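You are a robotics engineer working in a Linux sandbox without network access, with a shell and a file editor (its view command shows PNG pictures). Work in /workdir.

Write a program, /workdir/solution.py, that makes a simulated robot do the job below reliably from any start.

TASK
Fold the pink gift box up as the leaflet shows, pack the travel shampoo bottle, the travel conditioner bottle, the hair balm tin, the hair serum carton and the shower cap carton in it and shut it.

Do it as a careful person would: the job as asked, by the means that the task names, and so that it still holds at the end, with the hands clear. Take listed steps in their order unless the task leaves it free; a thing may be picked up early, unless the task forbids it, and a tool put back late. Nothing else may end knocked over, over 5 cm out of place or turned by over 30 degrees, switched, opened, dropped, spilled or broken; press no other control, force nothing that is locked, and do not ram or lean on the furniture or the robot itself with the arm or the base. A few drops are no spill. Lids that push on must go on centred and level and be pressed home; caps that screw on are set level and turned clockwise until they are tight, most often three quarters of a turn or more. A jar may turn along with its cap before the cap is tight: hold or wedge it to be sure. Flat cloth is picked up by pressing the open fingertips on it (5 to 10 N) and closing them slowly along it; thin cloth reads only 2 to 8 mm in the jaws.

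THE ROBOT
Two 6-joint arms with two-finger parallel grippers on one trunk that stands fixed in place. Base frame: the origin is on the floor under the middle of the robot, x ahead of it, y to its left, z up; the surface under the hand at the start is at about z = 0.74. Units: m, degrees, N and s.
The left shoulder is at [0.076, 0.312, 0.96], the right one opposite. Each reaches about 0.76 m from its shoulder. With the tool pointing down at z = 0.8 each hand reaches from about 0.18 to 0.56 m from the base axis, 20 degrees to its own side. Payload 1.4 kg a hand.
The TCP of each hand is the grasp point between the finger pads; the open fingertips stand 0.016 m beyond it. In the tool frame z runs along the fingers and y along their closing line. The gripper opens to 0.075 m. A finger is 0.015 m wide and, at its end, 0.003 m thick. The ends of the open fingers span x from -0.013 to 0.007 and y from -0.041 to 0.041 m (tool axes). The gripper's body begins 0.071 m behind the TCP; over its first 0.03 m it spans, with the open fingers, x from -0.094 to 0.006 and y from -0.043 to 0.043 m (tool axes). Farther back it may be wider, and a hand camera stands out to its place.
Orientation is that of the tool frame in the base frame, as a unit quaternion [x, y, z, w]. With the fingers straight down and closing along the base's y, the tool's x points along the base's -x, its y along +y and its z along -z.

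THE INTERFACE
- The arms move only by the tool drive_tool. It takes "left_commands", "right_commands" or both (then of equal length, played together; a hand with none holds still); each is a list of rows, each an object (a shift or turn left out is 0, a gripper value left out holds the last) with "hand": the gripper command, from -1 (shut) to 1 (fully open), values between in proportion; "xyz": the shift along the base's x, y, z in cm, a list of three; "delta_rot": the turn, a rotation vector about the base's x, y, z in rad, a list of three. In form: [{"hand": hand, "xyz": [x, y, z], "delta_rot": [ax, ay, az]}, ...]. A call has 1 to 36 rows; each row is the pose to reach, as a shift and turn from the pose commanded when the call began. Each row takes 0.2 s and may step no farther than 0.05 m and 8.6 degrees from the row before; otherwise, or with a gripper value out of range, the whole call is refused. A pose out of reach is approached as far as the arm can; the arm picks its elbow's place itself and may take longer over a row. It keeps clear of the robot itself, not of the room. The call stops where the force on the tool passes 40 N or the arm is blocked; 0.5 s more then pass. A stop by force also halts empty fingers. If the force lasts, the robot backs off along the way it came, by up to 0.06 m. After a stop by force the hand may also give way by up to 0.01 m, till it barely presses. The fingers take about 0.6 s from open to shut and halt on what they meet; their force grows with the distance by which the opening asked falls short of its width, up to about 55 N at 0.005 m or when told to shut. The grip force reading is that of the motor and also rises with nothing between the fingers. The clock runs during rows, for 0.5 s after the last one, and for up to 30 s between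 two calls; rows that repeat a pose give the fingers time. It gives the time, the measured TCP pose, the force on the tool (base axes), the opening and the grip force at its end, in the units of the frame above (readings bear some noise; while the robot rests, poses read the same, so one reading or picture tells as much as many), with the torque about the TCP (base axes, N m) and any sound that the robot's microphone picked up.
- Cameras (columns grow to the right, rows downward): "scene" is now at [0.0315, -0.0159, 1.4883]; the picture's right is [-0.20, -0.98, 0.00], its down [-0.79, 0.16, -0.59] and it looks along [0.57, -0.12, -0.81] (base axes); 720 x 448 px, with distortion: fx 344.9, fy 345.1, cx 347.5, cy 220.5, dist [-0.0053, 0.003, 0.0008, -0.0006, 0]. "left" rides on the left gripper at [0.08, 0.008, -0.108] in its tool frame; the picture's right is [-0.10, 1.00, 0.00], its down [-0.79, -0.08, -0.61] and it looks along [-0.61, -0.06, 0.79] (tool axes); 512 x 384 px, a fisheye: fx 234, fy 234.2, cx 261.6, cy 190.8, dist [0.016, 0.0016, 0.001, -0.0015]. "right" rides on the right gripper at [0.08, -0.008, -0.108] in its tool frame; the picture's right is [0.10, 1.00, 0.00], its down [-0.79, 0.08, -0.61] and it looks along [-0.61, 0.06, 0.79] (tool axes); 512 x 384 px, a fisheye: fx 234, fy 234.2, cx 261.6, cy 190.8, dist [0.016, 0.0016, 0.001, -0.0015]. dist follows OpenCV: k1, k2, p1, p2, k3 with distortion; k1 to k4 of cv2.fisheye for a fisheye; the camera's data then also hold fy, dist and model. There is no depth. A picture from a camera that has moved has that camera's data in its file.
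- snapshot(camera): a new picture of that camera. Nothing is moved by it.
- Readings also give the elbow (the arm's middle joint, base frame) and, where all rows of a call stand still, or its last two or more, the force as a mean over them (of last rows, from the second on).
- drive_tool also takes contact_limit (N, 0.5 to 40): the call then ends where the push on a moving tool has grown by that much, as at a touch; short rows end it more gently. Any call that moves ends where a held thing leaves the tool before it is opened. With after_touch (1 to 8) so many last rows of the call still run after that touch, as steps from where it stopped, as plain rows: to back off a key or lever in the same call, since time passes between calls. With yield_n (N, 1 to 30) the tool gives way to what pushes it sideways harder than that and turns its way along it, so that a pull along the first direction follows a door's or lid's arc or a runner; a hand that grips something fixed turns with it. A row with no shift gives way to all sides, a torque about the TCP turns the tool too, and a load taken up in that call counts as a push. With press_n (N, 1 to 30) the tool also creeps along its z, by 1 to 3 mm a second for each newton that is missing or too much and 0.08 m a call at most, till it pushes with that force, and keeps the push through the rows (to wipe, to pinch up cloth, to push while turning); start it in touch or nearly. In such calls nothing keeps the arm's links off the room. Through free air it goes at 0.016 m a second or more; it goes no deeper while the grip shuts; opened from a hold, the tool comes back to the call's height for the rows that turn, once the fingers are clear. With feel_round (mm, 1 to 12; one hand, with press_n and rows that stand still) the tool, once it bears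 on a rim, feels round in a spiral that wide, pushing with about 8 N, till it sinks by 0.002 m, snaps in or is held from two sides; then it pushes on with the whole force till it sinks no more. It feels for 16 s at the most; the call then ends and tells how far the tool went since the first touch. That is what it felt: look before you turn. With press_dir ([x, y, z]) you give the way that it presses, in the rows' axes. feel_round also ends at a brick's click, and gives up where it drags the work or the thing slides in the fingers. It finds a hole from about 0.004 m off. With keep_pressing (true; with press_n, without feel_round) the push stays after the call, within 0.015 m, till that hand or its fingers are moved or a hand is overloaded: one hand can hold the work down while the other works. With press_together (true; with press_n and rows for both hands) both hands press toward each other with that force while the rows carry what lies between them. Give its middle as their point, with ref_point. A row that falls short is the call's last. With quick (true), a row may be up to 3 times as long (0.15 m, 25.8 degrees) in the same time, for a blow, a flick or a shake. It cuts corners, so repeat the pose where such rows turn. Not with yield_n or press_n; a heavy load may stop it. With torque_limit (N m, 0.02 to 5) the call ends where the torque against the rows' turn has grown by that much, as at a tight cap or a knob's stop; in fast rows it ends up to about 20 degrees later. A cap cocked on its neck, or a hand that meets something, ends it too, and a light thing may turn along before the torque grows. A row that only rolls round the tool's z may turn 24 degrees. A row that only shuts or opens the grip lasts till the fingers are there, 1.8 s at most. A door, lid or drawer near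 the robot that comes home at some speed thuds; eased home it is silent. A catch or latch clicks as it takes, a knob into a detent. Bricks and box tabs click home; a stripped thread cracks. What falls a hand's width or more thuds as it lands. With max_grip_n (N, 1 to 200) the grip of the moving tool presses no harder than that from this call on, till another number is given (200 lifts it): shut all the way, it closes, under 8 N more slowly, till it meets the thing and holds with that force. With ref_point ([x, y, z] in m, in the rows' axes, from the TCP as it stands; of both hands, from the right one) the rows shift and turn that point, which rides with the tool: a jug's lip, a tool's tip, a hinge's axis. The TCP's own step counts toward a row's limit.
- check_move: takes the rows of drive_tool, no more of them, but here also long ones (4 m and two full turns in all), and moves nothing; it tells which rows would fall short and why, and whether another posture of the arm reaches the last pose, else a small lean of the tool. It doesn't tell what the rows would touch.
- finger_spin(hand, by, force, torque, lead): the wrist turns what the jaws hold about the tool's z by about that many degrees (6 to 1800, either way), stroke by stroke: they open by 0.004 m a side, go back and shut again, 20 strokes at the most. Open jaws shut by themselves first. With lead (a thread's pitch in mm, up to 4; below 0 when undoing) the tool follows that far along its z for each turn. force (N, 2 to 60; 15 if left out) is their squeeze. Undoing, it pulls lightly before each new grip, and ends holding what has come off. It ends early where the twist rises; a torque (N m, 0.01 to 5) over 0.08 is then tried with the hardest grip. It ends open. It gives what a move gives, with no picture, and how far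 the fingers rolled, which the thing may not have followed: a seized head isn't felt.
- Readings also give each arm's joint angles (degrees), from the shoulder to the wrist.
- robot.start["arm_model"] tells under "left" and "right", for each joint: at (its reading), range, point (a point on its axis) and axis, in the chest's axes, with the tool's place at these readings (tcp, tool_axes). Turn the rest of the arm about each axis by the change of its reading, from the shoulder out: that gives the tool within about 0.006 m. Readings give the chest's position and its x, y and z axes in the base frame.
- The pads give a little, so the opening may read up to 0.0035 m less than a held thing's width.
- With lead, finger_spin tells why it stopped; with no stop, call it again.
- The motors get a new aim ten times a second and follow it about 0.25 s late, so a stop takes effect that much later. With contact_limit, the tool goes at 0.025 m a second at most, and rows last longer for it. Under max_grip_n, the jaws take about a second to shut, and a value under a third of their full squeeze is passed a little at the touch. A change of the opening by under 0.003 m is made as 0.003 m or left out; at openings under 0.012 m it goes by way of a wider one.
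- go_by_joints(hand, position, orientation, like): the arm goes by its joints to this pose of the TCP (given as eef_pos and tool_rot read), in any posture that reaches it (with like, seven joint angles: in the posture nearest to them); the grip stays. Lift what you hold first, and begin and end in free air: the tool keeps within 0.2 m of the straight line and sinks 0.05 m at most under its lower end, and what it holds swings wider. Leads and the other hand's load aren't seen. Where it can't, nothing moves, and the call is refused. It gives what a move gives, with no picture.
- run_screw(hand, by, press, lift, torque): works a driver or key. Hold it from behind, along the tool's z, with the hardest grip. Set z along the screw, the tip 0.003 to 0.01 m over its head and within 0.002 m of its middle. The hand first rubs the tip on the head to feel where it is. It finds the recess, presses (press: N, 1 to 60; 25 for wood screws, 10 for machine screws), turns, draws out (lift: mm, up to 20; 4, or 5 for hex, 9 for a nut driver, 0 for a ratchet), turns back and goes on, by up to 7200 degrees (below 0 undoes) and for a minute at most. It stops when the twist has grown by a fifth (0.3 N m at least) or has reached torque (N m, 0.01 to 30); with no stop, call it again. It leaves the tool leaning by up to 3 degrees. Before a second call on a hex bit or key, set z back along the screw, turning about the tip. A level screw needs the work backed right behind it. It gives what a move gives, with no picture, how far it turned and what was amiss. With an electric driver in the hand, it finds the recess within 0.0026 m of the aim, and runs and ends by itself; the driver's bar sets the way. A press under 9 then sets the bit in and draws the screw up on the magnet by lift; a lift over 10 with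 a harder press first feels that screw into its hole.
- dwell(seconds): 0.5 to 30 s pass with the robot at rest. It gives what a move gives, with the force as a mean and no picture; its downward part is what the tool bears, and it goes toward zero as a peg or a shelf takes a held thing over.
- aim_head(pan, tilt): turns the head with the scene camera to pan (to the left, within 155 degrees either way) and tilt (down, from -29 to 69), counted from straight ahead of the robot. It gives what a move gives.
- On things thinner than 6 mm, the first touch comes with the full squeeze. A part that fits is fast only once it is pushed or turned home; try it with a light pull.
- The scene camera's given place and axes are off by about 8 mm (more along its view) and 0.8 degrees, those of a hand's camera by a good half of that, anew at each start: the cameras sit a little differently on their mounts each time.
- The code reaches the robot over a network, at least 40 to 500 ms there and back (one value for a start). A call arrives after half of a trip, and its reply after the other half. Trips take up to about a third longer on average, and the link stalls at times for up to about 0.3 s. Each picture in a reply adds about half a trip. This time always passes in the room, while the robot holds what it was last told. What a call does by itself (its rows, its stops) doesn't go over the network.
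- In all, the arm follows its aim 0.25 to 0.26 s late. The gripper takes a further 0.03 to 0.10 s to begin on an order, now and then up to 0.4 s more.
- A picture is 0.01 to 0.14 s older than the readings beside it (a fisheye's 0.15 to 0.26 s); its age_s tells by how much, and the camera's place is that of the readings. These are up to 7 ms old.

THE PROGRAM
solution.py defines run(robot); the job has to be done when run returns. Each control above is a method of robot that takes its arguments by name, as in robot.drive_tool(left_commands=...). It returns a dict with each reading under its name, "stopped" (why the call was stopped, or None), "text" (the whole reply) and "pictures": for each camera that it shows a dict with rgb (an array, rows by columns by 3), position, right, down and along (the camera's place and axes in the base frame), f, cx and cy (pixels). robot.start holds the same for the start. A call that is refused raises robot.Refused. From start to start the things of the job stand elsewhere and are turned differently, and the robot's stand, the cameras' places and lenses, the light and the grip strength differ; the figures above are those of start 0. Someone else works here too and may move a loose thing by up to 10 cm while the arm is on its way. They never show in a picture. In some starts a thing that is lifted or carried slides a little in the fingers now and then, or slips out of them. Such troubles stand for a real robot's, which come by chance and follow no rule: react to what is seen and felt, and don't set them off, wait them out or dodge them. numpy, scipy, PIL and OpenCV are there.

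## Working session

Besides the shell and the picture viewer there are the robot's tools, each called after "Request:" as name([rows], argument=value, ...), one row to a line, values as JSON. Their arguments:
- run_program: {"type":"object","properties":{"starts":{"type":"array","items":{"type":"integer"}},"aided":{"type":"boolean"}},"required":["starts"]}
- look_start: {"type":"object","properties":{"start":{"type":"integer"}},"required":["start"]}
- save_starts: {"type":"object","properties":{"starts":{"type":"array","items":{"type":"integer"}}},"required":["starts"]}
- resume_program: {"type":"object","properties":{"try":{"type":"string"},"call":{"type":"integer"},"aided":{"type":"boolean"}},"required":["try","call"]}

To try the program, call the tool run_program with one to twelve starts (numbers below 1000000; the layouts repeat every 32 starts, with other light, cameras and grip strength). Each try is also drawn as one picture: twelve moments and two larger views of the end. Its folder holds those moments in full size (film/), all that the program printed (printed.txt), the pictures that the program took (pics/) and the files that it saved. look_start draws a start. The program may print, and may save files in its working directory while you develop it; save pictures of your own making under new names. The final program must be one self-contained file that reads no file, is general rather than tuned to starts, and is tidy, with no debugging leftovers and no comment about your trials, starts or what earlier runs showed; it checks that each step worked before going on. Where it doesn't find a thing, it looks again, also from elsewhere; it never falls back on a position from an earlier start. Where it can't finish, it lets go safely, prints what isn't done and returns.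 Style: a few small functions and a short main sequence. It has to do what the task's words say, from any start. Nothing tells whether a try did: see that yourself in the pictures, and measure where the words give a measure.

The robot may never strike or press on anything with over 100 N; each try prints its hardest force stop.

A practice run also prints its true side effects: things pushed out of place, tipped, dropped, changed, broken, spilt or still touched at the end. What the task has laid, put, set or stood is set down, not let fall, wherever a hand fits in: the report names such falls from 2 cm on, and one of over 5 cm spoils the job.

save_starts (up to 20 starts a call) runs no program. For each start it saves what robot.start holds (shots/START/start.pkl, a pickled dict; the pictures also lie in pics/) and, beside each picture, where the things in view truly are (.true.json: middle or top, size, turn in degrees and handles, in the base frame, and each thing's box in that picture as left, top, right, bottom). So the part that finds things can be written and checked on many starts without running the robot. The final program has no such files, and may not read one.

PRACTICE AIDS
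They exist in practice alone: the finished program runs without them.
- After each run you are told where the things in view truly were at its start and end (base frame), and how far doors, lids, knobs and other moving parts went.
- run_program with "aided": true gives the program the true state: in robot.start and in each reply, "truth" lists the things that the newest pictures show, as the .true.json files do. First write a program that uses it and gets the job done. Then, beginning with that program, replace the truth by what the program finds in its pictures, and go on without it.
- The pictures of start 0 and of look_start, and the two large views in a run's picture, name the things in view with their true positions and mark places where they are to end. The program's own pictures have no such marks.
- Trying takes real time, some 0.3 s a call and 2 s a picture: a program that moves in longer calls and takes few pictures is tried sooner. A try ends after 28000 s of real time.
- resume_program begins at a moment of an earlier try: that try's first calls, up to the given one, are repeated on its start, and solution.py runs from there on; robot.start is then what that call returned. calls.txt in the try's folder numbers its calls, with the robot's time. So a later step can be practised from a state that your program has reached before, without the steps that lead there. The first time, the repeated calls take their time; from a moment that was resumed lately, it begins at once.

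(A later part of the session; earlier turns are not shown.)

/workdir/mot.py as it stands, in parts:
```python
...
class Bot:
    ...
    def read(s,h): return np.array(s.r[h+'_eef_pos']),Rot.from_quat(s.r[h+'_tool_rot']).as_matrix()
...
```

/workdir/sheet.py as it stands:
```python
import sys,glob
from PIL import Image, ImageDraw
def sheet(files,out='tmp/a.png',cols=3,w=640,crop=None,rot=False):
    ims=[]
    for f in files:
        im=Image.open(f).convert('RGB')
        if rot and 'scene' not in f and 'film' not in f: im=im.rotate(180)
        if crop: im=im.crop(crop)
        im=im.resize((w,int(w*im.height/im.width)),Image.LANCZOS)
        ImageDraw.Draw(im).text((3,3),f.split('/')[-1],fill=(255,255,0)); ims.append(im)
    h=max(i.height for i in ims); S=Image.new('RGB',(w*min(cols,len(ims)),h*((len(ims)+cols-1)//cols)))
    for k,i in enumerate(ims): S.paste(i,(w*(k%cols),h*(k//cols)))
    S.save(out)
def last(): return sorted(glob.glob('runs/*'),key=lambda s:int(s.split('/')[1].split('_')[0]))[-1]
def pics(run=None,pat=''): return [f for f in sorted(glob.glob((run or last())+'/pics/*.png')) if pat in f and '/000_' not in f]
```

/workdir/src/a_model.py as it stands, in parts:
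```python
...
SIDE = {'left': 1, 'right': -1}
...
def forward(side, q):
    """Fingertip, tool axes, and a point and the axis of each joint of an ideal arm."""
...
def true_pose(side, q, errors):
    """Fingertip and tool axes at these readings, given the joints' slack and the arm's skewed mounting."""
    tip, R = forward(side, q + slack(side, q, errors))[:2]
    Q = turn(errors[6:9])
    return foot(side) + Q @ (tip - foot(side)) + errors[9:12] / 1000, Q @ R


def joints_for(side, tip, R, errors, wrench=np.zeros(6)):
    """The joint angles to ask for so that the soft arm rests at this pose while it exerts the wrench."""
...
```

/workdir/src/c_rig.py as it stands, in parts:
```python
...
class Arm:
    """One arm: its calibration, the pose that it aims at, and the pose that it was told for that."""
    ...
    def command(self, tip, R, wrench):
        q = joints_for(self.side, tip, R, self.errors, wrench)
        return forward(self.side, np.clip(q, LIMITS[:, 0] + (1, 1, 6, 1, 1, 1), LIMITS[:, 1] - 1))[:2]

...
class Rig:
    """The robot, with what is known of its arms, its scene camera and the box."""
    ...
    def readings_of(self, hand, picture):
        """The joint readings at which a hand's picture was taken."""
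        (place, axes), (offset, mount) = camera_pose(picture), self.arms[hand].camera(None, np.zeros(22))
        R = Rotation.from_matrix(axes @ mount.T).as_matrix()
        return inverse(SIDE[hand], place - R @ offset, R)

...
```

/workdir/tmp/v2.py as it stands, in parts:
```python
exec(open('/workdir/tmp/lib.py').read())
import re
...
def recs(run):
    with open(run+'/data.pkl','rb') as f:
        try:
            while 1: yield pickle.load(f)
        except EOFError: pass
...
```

```bash
cd /workdir && ./lg 070 11 15 17 | grep -v "stand_" | head -50; ./lg 070 18 16 | head -14; ./lg 070 17 16; ./lg 070 12 16
```

```text
== 15 crease the far wing call 277 robot 513s
 = locate err[-4 -5 1] 
280 crease1497 r[4 2 -1]F[-2 0 -5]o2 | LW89 BW-0
281 crease1499 r[1 -2 0]F[-1 2 -4]o2 | box[3 6 1 -2 0] LW139 LID4
282 crease1506 r[-8 -4 -6]F[-7 1 -7]o16 | LW143 LID0
283 crease1506 r[-1 -4 -1]F[-5 1 -11]o24 | LW130
284 crease1506 r[3 -4 0]F[-3 2 -11]o27 | LW142
285 crease1506 r[2 -3 -1]F[-1 0 -19]o28 | LW170
286 crease1511 r[-1 -1 -3]F[0 1 -1]o40 | box[0 6 1 -3 0] LW94 LID5
== -> True RS90 LS89 RF90 LF90 RB93 LB88 FW90 WT81 IW99 LID5 RW66 LW94 FL65
== 16 crease the near wing call 286 robot 533s
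 = locate err[-4 -6 1] 
289 crease1497 r[-3 -2 0]F[0 0 -1]o2 | box[3 5 1 -2 0] RW90
290 crease1499 r[-1 -2 2]F[0 3 -4]o2 | box[6 8 1 0 0] RW142
291 crease1506 r[9 -2 -6]F[4 1 -8]o16 | box[7 10 1 1 0] LID0
292 crease1506 r[-1 -2 -1]F[3 0 -11]o24 | RW122
293 crease1506 r[-10 -2 0]F[4 0 -13]o27 | RW110
294 crease1506 r[-13 -2 0]a4F[3 0 -19]o28 | RW102
295 crease1511 r[0 -1 -3]F[0 0 1]o40 | RW76 LID5
== -> False RS90 LS89 RF90 LF90 RB93 LB88 FW90 WT81 IW99 LID5 RW76 LW94 FL65
296 releas1071 l[-4 4 -2]F[1 1 1]o9 | box[10 10 5 1 1]
297 set_gr641 l[-3 3 -1]F[1 0 1]o35 | box[11 10 1 1 0]
298 releas1073 l[-1 1 -1]F[4 1 0]o35
302 travel668 l[0 -2 1]F[0 1 0]o74 | BW4
 = locate err[-3 -4 1] 
== 16 crease the near wing call 304 robot 564s
305 travel668 l[-4 -2 3]F[4 0 0]o37 | box[3 4 1 -1 0]
 = locate err[-3 -4 1] 
307 take:1093 l[-8 -2 -8]F[3 0 0]o37
308 set_gr641 l[-7 -2 -8]F[0 0 0]o9 | box[3 2 2 -1 0]
309 take:1095 l[-8 -1 -11]F[0 0 -11]o9
 = locate err[-3 -4 2] 
311 travel668 r[-1 -4 2]F[1 1 1]o50 | box[3 4 1 -2 0]
 = locate err[-3 -4 1] 
313 crease1497 r[-4 1 -1]F[0 1 0]o2 | RW91 LID10
314 crease1499 r[-3 -1 -2]F[2 4 -4]o2 | box[6 7 1 1 0] RW141 LID7 BW-0
315 crease1506 r[6 -2 -6]F[3 0 -8]o16 | RW135 LID0
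316 crease1506 r[-4 -2 -1]F[6 1 -10]o23 | box[8 8 2 2 0] RW119
317 crease1506 r[-11 -2 0]F[4 -1 -12]o26 | RW105
318 crease1506 r[-14 -2 -1]F[4 -1 -20]o26 | RW96
319 crease1511 r[-1 -2 -1]F[0 -1 0]o40 | RW78 LID5
== -> False RS90 LS89 RF90 LF90 RB93 LB88 FW90 WT81 IW99 LID5 RW78 LW94 FL65
320 releas1071 l[-4 0 -6]F[-3 0 1]o9 | box[8 8 3 0 0]
321 set_gr641 l[-2 0 -6]F[0 1 1]o35 | box[8 8 1 0 0]
322 releas1073 l[-2 1 -1]F[1 0 1]o35
326 travel668 l[0 -3 3]F[0 2 1]o74 | BW4
 = locate err[-4 -5 1] 
== 16 crease the near wing call 328 robot 604s
329 travel668 l[-2 -3 3]F[5 0 0]o37 | box[4 5 1 -1 0]
 = locate err[-4 -5 1] 
== 16 crease the near wing call 328 robot 582s
 = locate err[-8 6 0] 
331 crease1497 r[0 -1 3]F[-1 0 -3]o2 | RW90
332 crease1499 r[-1 -2 2]F[2 1 -4]o2 | box[8 -6 2 0 0] RW141
333 crease1506 r[11 -3 -5]F[2 0 -9]o16 | box[10 -3 2 2 0] RW149 LID0
334 crease1506 r[1 -3 0]F[3 -1 -10]o24 | RW134
335 crease1506 r[-8 -3 1]F[2 0 -12]o27 | RW131
336 crease1506 r[-16 -4 0]a4F[3 -2 -19]o27 | RW111
337 crease1511 r[1 -3 -1]F[-1 -1 -1]o40 | box[12 -2 1 3 0] RW80 LID5
== -> False RS90 LS89 RF90 LF90 RB94 LB88 FW90 WT82 IW99 BW33 LID5 RW80 LW96 FL65
338 releas1071 l[-6 1 -6]F[-1 1 1]o8 | box[11 -3 2 2 0]
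339 set_gr641 l[-3 1 -4]F[-1 -1 1]o34
340 releas1073 l[0 2 -2]F[0 1 1]o34
341 stand_1131 l[-1 0 0]F[1 0 0]o34 r[1 -1 0]F[0 0 0]o40
== 16 crease the near wing call 324 robot 593s
 = locate err[12 0 -1] 
327 crease1497 r[-2 1 2]F[1 2 -3]o2 | RW90
328 crease1499 r[-2 1 0]F[2 3 -4]o2 | RW141
329 crease1506 r[10 0 -7]F[3 1 -7]o16 | box[-12 1 1 1 0] RW153 LID0
330 crease1506 r[0 0 -1]F[3 0 -11]o24 | RW142
331 crease1506 r[-8 0 0]F[3 0 -12]o27 | RW146
332 crease1506 r[-10 0 0]a4F[-1 -1 -20]o28 | RW165
333 crease1511 r[-1 -1 -2]F[-1 1 1]o40 | box[-9 3 1 3 0] RW92 LID4
== -> True RS90 LS89 RF90 LF90 RB92 LB88 FW90 WT80 IW101 BW32 LID4 RW92 LW97 FL65
== 16 crease the near wing call 312 robot 619s
 = locate err[-4 -5 0] 
315 crease1497 r[-2 2 1]F[0 2 -5]o2 | RW90
316 crease1499 r[-2 1 1]F[2 4 -4]o2 | box[4 6 1 0 0] RW141
317 crease1506 r[10 1 -6]F[3 0 -8]o15 | box[7 8 1 1 0] RW151 LID0
318 crease1506 r[0 1 0]F[3 -1 -10]o24 | RW135
319 crease1506 r[-6 1 1]F[1 0 -12]o24 | RW148
320 crease1506 r[-6 1 0]F[0 0 -20]o27 | RW172
321 crease1511 r[-1 -2 -2]F[0 0 0]o40 | RW96 LID4
== -> True RS89 LS89 RF90 LF90 RB92 LB87 FW90 WT82 IW98 BW29 LID4 RW96 LW97 FL65
```

```bash
cd /workdir && ./lg 070 19 10 12 | grep -v stand_ | cut -c1-150; ./lg 070 12 11 13 | cut -c1-170; ./lg 070 11 11
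```

```text
== 10 fold the far back ear call 236 robot 440s
238 sweep_1274 r[-1 0 3]F[1 0 -1]o0
239 sweep_1275 r[7 1 3]F[0 0 0]o0 | LB137
240 sweep_1277 r[3 -13 2]F[2 1 0]o0 | LB140 right:meet the other 
241 settle648 r[-1 -1 0]F[0 0 0]o0 | LB138
242 sweep_1277 r[2 -13 2]F[1 1 1]o0 | right:meet the other 
243 settle648 r[-1 -2 0]F[-1 0 0]o0
244 sweep_1277 r[1 -13 2]F[-1 2 1]o0 | right:meet the other 
245 settle648 r[-1 -2 -1]F[1 1 0]o0 | LB136
246 sweep_1280 r[-3 1 -3]F[-1 0 1]o0 | LB79
 = locate err[-7 1 1] LB86/79
== -> True RS90 LS89 RF90 LF90 RB94 LB79 FW90 WT81 IW100
== 11 raise the back wall call 247 robot 453s
248 raise_1413 l[-3 5 -5]F[-1 0 0]o9 r[0 -1 2]F[0 -1 0]o0 | box[8 3 22 -1 10] BW-2
249 raise_1416 r[-5 9 0]F[0 0 1]o0
250 raise_1417 l[-6 4 -9]F[0 -3 -8]o9 r[-2 7 1]F[0 2 1]o0 | box[8 2 1 -1 0] LID6
251 raise_1418 r[0 0 -1]F[0 0 0]o0 | FL2 LID74
252 raise_1419 r[-2 2 3]F[0 2 -1]o0 | LID85 BW14
253 raise_1420 r[-2 5 0]F[1 1 0]o0 | LID111 BW16
254 raise_1421 r[0 3 0]F[2 -1 0]o0 | BW5 LID55
 = locate err[-7 3 0] BW14/5 LID48/55
== -> False RS90 LS89 RF90 LF90 RB94 LB79 FW90 WT80 IW100 BW5 LID55
256 releas1071 l[-4 4 -6]F[-1 1 1]o9 | box[7 -5 2 0 0]
257 set_gr641 l[-1 3 -4]F[-1 0 0]o34
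258 releas1073 l[-1 1 -3]F[1 0 1]o34
 = locate err[-8 2 0] 
== 11 raise the back wall call 264 robot 487s
265 travel668 l[-1 -3 1]F[1 -1 -1]o38 | box[8 -2 1 0 0]
 = locate err[-8 1 0] 
267 take:1093 l[-4 5 -6]F[2 -2 -1]o38 | box[8 -1 1 0 0]
268 set_gr641 l[-4 4 -6]F[0 0 0]o9 | box[6 2 2 -1 0]
269 take:1095 l[-6 3 -9]F[-3 1 -8]o9
 = locate err[-7 -1 -1] 
271 raise_1413 l[-2 4 -6]F[-2 -1 0]o9 r[0 -1 3]F[0 -2 -1]o0 | box[10 6 21 1 11] LID53
272 raise_1416 r[-4 8 2]F[-1 2 1]o0
273 raise_1417 l[-8 3 -10]F[2 -3 -8]o9 r[-4 10 3]F[0 -1 0]o0 | box[6 2 1 1 0]
274 raise_1418 r[-2 1 -1]F[-1 0 -2]o0 | LID85
275 raise_1419 r[-3 4 3]F[2 1 0]o0 | LID92 BW10
276 raise_1420 r[-2 7 2]F[1 1 0]o0 | LID112 BW14
277 raise_1421 r[-2 2 1]F[2 -2 1]o0 | BW5 LID60
 = locate err[-8 2 -3] BW35/5 LID27/60
== -> True RS90 LS89 RF90 LF90 RB94 LB79 FW90 WT80 IW100 BW5 LID60
== 11 raise the back wall call 259 robot 512s
260 raise_1413 l[-3 3 -5]F[0 0 1]o8 r[1 -1 1]F[-1 -1 0]o0 | box[5 5 23 -1 11] IW98 LID-1
261 raise_1416 r[-4 9 0]F[-1 -1 1]o0
262 raise_1417 l[-1 6 -7]F[1 0 0]o8 r[-3 7 0]F[0 0 0]o0 | box[8 4 2 0 0] LID6 STOP stopped in row 3 (left hand): the force on the tool passed its limit at 40 N (th
263 settle648 r[0 -1 -1]F[-1 0 0]o0
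264 raise_1418 r[1 -2 -2]F[-2 2 0]o0 | LID36
265 raise_1419 r[-1 4 4]F[3 1 0]o0 | LID50 BW44
266 raise_1420 r[-1 1 -3]F[0 2 0]o0 | FL-3 BW72
267 raise_1421 r[-2 2 1]F[2 -2 1]o0 | FL-0 BW30 LID22
 = locate err[-5 0 0] BW31/30 LID20/22
== -> True RS90 LS89 RF90 LF90 RB92 LB88 FW90 WT82 IW98 BW30 LID22
== 12 fold the far wing call 268 robot 534s
269 settle648 l[0 1 0]F[1 -1 0]o8 | box[5 0 2 0 0]
270 carry:1104 l[-2 5 -7]F[0 1 2]o8 | box[4 -2 4 -1 1]
271 carry:1106 l[-6 1 -7]F[1 0 -1]o8 | box[-1 -5 2 0 0] STOP stopped in row 9 (left hand): the force on the tool passed its limit at 40 N (th
 = locate err[-5 -7 0] 
273 settle648 l[0 0 0]F[1 1 -2]o8 | box[5 7 2 0 0]
274 carry:1104 l[0 1 -3]F[-1 1 0]o8
275 carry:1106 l[-2 -1 -2]F[-1 0 -12]o8 | box[3 4 2 0 0]
 = locate err[-5 -8 0] 
277 settle648 r[0 0 0]F[0 -1 0]o0 | box[5 8 1 0 0]
278 roll_w1438 r[-1 0 -1]F[0 -1 0]o75
 = locate err[-5 -4 0] BW29/29 LID20/22
280 roll_w1440 r[1 -2 2]F[-2 -1 -1]o75 | box[5 4 1 0 0]
281 roll_w1441 r[0 -2 1]F[1 1 0]o2 | LID25
282 roll_w1443 r[1 -1 -1]F[-1 2 -2]o2 | LW125 LID28
283 roll_w1444 r[1 -2 0]F[1 0 1]o2 | LW68 LID26
284 set_gr641 r[0 -1 1]F[0 -1 0]o40 | LW65 LID21
285 roll_w1446 r[-1 0 -3]F[-1 -1 0]o40
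== -> True RS89 LS89 RF90 LF90 RB92 LB87 FW90 WT82 IW98 BW29 LID21 LW65
== 11 raise the back wall call 237 robot 434s
238 raise_1413 l[-5 4 -4]F[1 0 1]o9 r[2 -1 4]F[1 -1 -1]o0 | box[4 8 22 -1 10] IW99
239 raise_1416 r[-3 9 1]F[-1 1 1]o0
240 raise_1417 l[-7 5 -8]F[0 -3 -10]o9 r[-4 8 0]F[0 0 0]o0 | box[4 7 2 -1 0] LID6
241 raise_1418 r[2 0 -2]F[0 2 2]o0 | LID36
242 raise_1419 r[-2 4 5]F[2 0 0]o0 | LID56 BW40
243 raise_1420 r[-2 1 -1]F[0 2 0]o0 | LID62
244 raise_1421 r[0 2 1]F[1 -2 1]o0 | BW26
245 view:688 scene | LID27
 = locate err[-4 -2 0] BW29/26 LID24/27
== -> True RS90 LS89 RF90 LF90 RB93 LB89 FW90 WT82 IW99 BW26 LID27
```

```bash
cd /workdir && ./lg 070 19 19 | grep -v stand_ | head -24| cut -c1-170; ./lg 070 17 19 | cut -c1-170
```

```text
== 19 shut the lid call 446 robot 871s
 = locate err[-7 1 2] 
449 take:1093 l[-4 0 -3]F[-1 0 -1]o38
450 set_gr641 l[-4 1 -3]F[-1 0 -3]o9
451 take:1095 l[-4 1 -5]F[-1 1 -9]o9
 = locate err[-7 1 2] 
453 settle648 r[0 0 0]F[-1 0 -1]o75
455 lift_l1548 l[-4 8 -5]F[-1 0 1]o9 r[0 -2 -1]F[-1 1 1]o75 | box[8 9 9 -1 5] purple[442 -55 15 177 5] orange[444 -9 11 -3 5] white[366 -29 13 124 5] green[452 39 7 -4 5]
456 lift_l1550 r[1 -1 3]F[0 1 0]o75 | box[10 11 7 0 4] purple[445 -53 12 178 4] green[453 42 6 -3 4] LW94 LID17
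457 lift_l1551 l[-6 7 -5]F[-2 -2 -8]o9 r[-1 5 4]F[0 1 0]o75 | box[9 8 1 -1 0] purple[443 -57 3 177 0] orange[444 -11 3 -3 0] white[366 -32 3 124 0] green[452 37 3 -4 0] b
458 lift_l1552 r[0 4 0]F[0 1 0]o75 | LID66
459 swing_1565 r[-1 3 2]F[-2 0 0]o75
460 swing_1566 r[-13 -5 -17]F[1 0 0]o36
461 releas1071 l[-5 7 -2]F[-1 2 1]o9
462 set_gr641 l[-5 5 -2]F[0 0 0]o34 | blue[369 32 2 175 0]
463 releas1073 l[-2 3 -1]F[0 -1 0]o34
464 swing_1569 l[-1 1 -2]F[0 1 0]o75
465 swing_1572 r[-9 -3 -11]F[3 2 1]o36
466 swing_1572 r[-6 -3 -8]F[2 2 0]o40
467 swing_1572 r[-5 -7 -10]F[1 0 -1]o40
468 swing_1572 r[-3 -2 -7]F[0 0 0]o30
 = locate err[117 -150 -41] 
470 tuck_f1588 l[-96 85 44]a19F[2 0 1]o67 | box[-117 150 1 41 0] left:meet the other 
471 tuck_f1589 r[2 4 2]F[0 2 0]o0 | box[-117 156 1 43 0] purple[447 -53 3 179 0] orange[447 -7 3 -1 0] white[370 -30 3 126 0] green[453 42 3 -1 0] blue[371 35 2 177 0] LI
== 19 shut the lid call 401 robot 736s
 = locate err[12 -4 0] 
404 take:1093 l[-4 2 -3]F[-1 0 -2]o38
405 set_gr641 l[-3 2 -3]F[0 0 -1]o9 | blue[346 44 2 -4 0]
406 take:1095 l[-4 2 -3]F[-1 1 -10]o9
 = locate err[12 -4 0] 
409 lift_l1548 l[-3 7 -5]F[-2 1 2]o9 r[-1 0 -1]F[-2 0 1]o75 | box[-12 12 9 0 5] purple[416 -47 15 -3 5] orange[421 -2 11 176 5] white[337 -21 14 9 5] green[427 48 7 -3 5]
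410 lift_l1550 r[-2 3 0]F[0 0 0]o75 | box[-11 14 8 1 5] green[427 51 7 -3 5] LW94 LID10
411 lift_l1551 l[-5 8 -3]F[-1 -3 -12]o9 r[-2 6 2]F[-1 0 0]o75 | box[-12 13 1 1 0] purple[415 -47 3 -3 0] orange[421 -2 3 176 0] white[337 -22 3 9 0] green[426 48 3 -3 0] 
412 lift_l1552 r[-1 3 0]F[-2 0 0]o75 | LID24
413 swing_1565 r[-1 2 2]F[-2 0 0]o75 | LID34
414 swing_1566 r[-5 1 -4]F[2 0 -2]o36 | FL76 LID40
415 releas1071 l[-4 8 -3]F[0 -1 1]o9
416 set_gr641 l[-4 4 -2]F[0 0 1]o35 | blue[346 42 2 -3 0]
417 releas1073 l[0 1 -1]F[1 0 1]o35
418 swing_1569 l[2 0 -1]F[0 1 0]o75
419 swing_1572 r[-4 1 -4]F[2 0 0]o36 | LID45
420 swing_1572 r[-3 -1 -3]F[2 2 -1]o40 | FL70
421 swing_1572 r[-4 -4 -4]F[0 -1 -2]o40 | FL66 LID57
422 swing_1572 r[-2 -1 -2]F[1 -1 -2]o30 | LID68
423 view:688 scene | BW90
 = locate err[12 -4 0] 
424 tuck_f1588 l[-1 -1 -1]F[-1 0 -1]o67 | box[-12 4 1 0 0] FL68 LID72
425 tuck_f1589 r[1 4 4]F[1 -1 0]o0
426 tuck_f1594 l[-2 -1 -2]F[0 -2 -1]o62 r[1 4 3]F[0 0 -1]o0 | FL78 LID75
427 tuck_f1594 l[-2 1 -1]F[-1 -3 -3]o57 r[1 4 3]F[1 3 -1]o0 | FL87
428 tuck_f1594 l[-2 -3 -2]F[0 -4 -1]o52 r[1 4 4]F[1 5 0]o0 | FL110 LID77
429 tuck_f1594 l[-2 -2 -2]F[0 -3 -1]o52 r[1 4 3]F[0 3 -2]o0
430 tuck_f1594 l[-2 -2 -1]F[2 -5 0]o52 r[1 4 3]F[-1 5 -1]o0 | LID81
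431 tuck_f1594 l[-2 -3 0]F[-1 -3 -1]o52 r[1 4 3]F[1 3 -1]o0 | LID83
432 tuck_f1596 l[-1 -1 -1]F[0 1 -1]o62 r[2 3 3]F[-1 0 0]o0 | box[-13 7 1 -1 0] orange[420 1 3 176 0] blue[346 46 2 -4 0] RB89 BW87 FL91
433 tuck_f1598 l[-2 1 -2]F[0 1 -8]o59 | BW89 FL86 LID94 LB91
434 tuck_f1599 l[-2 1 -2]F[-1 0 -11]o59 r[3 8 3]F[0 1 0]o0
435 tuck_f1600 l[-1 2 -3]F[0 1 1]o59 r[-1 0 -1]F[-1 0 1]o0
436 stand_1131 l[0 1 0]F[0 1 0]o59 r[-1 0 -1]F[0 0 -1]o0
437 stand_1131 l[-1 2 -3]F[1 -1 1]o59 r[-2 -1 -2]F[0 0 1]o0
438 stand_1131 l[-1 0 -1]F[-1 0 1]o59 r[1 0 -2]F[-1 0 0]o0
 = recognise 0 {'back': 90, 'lid': 90, 'flap': 90}
== -> True RS90 LS90 RF90 LF90 RB90 LB89 FW90 WT80 IW99 BW88 LID94 RW92 LW94 FL85
== end robot 792s from 19:15:09
```

```bash
cd /workdir && ./lg 070 19 18 | grep -vE "stand_|set_gr|let_go|grasp" | cut -c1-140 | head -70
```

```text
== 18 pack the items call 333 robot 624s
 = find_items green[-11 1 1] orange[-11 2 0] white[-13 4 0] purple[-13 -1 1] blue[-11 5 1]
 = find_items green[-11 2 1] purple[-11 3 1]
341 settle648 l[0 0 0]F[0 -1 1]o0
 = find_items green[-11 1 1] orange[-11 2 0] white[-13 4 0] purple[-13 -2 2] blue[-11 5 1]
 = find_items green[-12 3 1] purple[-12 2 0]
348 slide_887 l[-3 -1 0]F[0 0 -7]o0
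349 slide_892 l[3 0 0]F[1 1 -1]o0 | purple[408 280 0 -130 0] white[469 321 0 130 0]
 = find_items green[-11 6 1] white[-13 9 0] purple[-13 5 0] orange[-12 6 0]
 = locate err[-7 1 2] 
357 put:942 l[3 1 1]F[4 -3 2]o35 | box[7 -1 1 -2 0] purple[435 -58 55 176 2]
358 put:942 l[0 2 1]F[0 1 -2]o35 | purple[442 -64 3 176 0]
 = find_items green[-11 1 1] white[-13 3 0] orange[-11 2 0] blue[-11 5 1] purple[-6 2 2]
 = find_items green[-11 2 1] orange[-11 4 0]
 = locate err[-7 1 2] 
369 put:942 l[0 2 -1]F[2 -1 0]o25 | green[451 30 66 -4 1]
370 put:942 l[2 0 2]F[1 -1 -2]o25 | green[452 27 4 -4 1]
 = find_items orange[-11 2 0] white[-13 3 0] blue[-11 5 1] green[-7 3 0] purple[-6 2 2]
 = find_items orange[-12 7 0] white[-13 5 0]
 = locate err[-8 1 2] 
381 put:942 l[1 2 0]F[2 -1 0]o50 | white[365 -40 68 124 0]
382 put:942 l[1 0 3]F[0 0 1]o50 | white[365 -40 4 124 0]
 = find_items orange[-11 2 0] blue[-11 5 1] green[-7 3 0] purple[-6 2 2]
 = find_items blue[-11 5 1] orange[-11 4 0]
 = locate err[-8 1 2] 
393 put:942 l[1 -1 -1]F[2 -2 1]o35 | orange[444 -21 66 -3 0]
394 put:942 l[1 -1 2]F[1 0 -1]o35 | orange[443 -21 3 -3 0]
 = find_items blue[-11 5 1] green[-7 3 0] white[-8 -1 0] orange[-7 3 1] purple[-6 2 1]
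 = find_items none
401 travel668 l[4 7 4]F[-1 -2 -2]o75
 = find_items blue[-10 5 1] green[-7 3 0] white[-8 -1 0] orange[-7 3 1] purple[-6 2 -1]
403 travel668 l[2 1 8]F[5 -2 1]o0
 = find_items none
405 travel668 l[6 6 4]F[0 0 -1]o75
 = find_items blue[-11 5 1] green[-7 3 0] white[-8 -1 0] orange[-7 3 1] purple[-6 2 1]
407 travel668 l[6 0 9]F[5 -1 0]o0
 = find_items none
409 travel668 l[4 7 5]F[-2 -2 -2]o75
 = find_items blue[-11 5 1] green[-7 3 0] white[-8 -1 0] orange[-7 3 1] purple[-6 2 1]
411 travel668 l[4 1 7]F[5 -1 0]o0
 = find_items none
413 travel668 l[5 4 2]F[-1 0 -1]o75
 = find_items blue[-11 5 1] green[-7 3 0] white[-8 -1 0] orange[-7 3 1] purple[-6 2 1]
415 travel668 l[6 1 6]F[4 -1 0]o0
 = find_items none
== -> False RS90 LS89 RF90 LF90 RB94 LB79 FW90 WT80 IW99 BW2 LID9 RW91 LW97 FL65
419 settle648 l[-7 1 -16]F[-2 1 1]o0
 = locate err[-8 1 2] 
== 18 pack the items call 422 robot 827s
 = find_items blue[-9 5 1] green[-7 3 0] orange[-7 3 1] white[-8 -1 0] purple[-6 2 1]
424 travel668 l[3 -1 11]F[5 -1 0]o0
 = find_items blue[15 -10 -1]
426 travel668 l[2 -1 8]F[4 -2 0]o0
 = find_items blue[5 -1 1]
428 slide_887 l[-11 -2 -18]F[-5 1 0]o0
429 withdr673 l[-3 0 -7]F[1 0 1]o0 | blue[630 203 -1 164 0]
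 = find_items blue[-6 7 2]
 = find_items blue[8 -2 0]
434 slide_887 l[-2 0 0]F[-2 0 -4]o0 | blue[631 202 1 164 3]
435 slide_892 l[-1 -1 -1]F[-2 1 -4]o0 | blue[539 228 -1 165 0]
 = find_items blue[-9 5 1]
 = locate err[-7 1 2] 
443 put:942 l[1 0 -3]F[-1 0 0]o40 | blue[370 29 65 176 1]
444 put:942 l[0 0 2]F[0 1 -1]o40 | blue[369 30 6 176 0]
== -> True RS90 LS89 RF90 LF90 RB94 LB79 FW90 WT80 IW99 BW2 LID9 RW91 LW97 FL65
```

```bash
cd /workdir && grep -E "^(39[89]|40[0-3]|41[6-9]) " runs/070_start19/log.txt | cut -c1-200; ls runs/070_start19/pics | awk -F_ '$1>425 && $1<470' | grep png | tr '\n' ' '; python3 - <<'EOF'
import sys; sys.path.insert(0,'/workdir')
from sheet import *
import glob
fs=[f for f in sorted(glob.glob('runs/070_start19/pics/*left.png')) if 425<int(f.split('/')[-1][:3])<470]
sheet([fs[0],fs[1],fs[-3]],cols=3,w=420)
EOF
```

```text
398 763s look_for>view:688 scene  | 
399 769s pick>travel:668  l[4 -1 4]a1F[3 -2 0]o0 | 
400 769s pick>view:688 left  | 
401 774s park>travel:668  l[4 7 4]a2F[-1 -2 -2]o75 | 
402 774s look_for>view:688 scene  | 
403 781s pick>travel:668  l[2 1 8]a1F[5 -2 1]o0 | 
416 816s pick>view:688 left  | 
417 818s attempt>stand_back:1131  l[-7 3 -12]a2F[0 0 0]o0 | 
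418 820s attempt>stand_back:1131  l[-18 5 -107]a6F[1 -1 1]o0 | blue[642 199 -1 165 0] STOP stopped in row 3 (left hand): the force on the tool passed its limit at 40 N (th
419 821s stand_back>settle:648  l[-7 1 -16]a2F[-2 1 1]o0 | 
429_scene.png 431_left.png 433_scene.png 435_left.png 437_scene.png 439_left.png 441_scene.png 443_left.png 445_scene.png 447_left.png 453_scene.png 454_scene.png 456_left.png 458_left.png 462_left.png 464_left.png 469_left.png 
```

View /workdir/tmp/a.png

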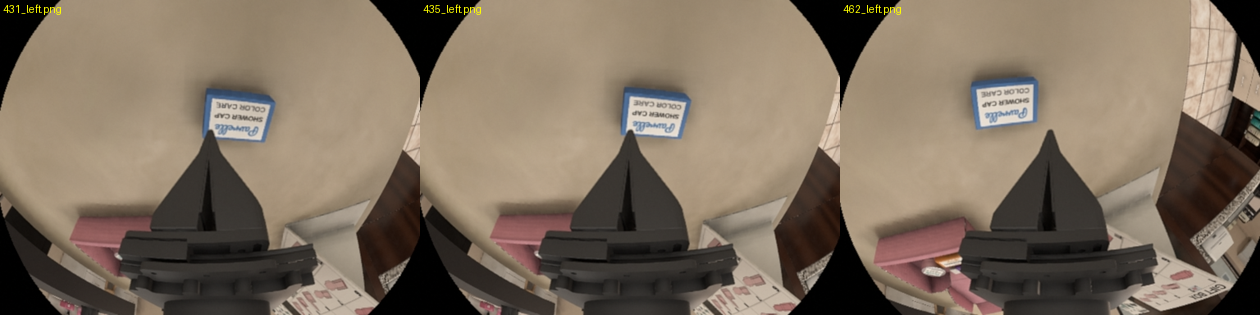

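```bash
cd /workdir && sed -n 415,421p runs/070_start19/calls.txt | cut -c1-420; cat > tmp/v3.py <<'EOF'
exec(open('/workdir/tmp/lib.py').read())
def load(f):
    d=json.load(open(f.replace('.png','.json'))); d['rgb']=np.array(Image.open(f).convert('RGB')); return d
def recs(run):
    with open(run+'/data.pkl','rb') as f:
        try:
            while 1: yield pickle.load(f)
        except EOFError: pass
run='runs/070_start19'; st=pickle.loads([r for r in recs(run) if r[0]=='state' and r[1]==18][0][3])
rig=Rig.__new__(Rig); rig.arms={h:Arm(h) for h in SIDE}
for h,a in st['arms'].items(): rig.arms[h].__dict__.update(a)
q=rig.readings_of('left',load(run+'/pics/447_left.png')); arm=rig.arms['left']; print(q,arm.errors)
tip,R=true_pose(1,q,arm.errors)
for d in ((0,0,0),(0,0,.02),(0,0,.05),(0,.06,.05)):
    qq=joints_for(1,tip+d,R,arm.errors); t,M=arm.command(tip+d,R,np.zeros(6)); print(qq,(t-forward(1,q)[0])*1000)
EOF
python3 tmp/v3.py
```

```text
415 816.0 s drive_tool
416 816.2 s snapshot
417 818.1 s drive_tool
418 819.6 s drive_tool
419 820.6 s go_by_joints
420 822.7 s drive_tool
421 826.7 s drive_tool
[ 14.8  67.9  29.4  67.5  90.5 -78.4] [-0.9  1.2 -0.3  5.3 -0.6 -1.9  0.4 -1.   0.   6.9 -1.  -3.6  0.  -0.   0.6  0.5 -7.7  2.5  6.9  0.2  0.2  0.1]
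[ 14.8  67.9  29.4  67.5  90.5 -78.4] [-0.  0. -0.]
[ 14.7  73.3  14.1  77.5  90.5 -78.4] [-19.7   5.4 -10.1]
[ 14.7  70.1  14.1  80.6  90.5 -78.4] [-26.8   7.6  17.1]
[  8.3  67.   19.7  78.2  89.5 -84.8] [ 0.5 63.5 48.5]
```

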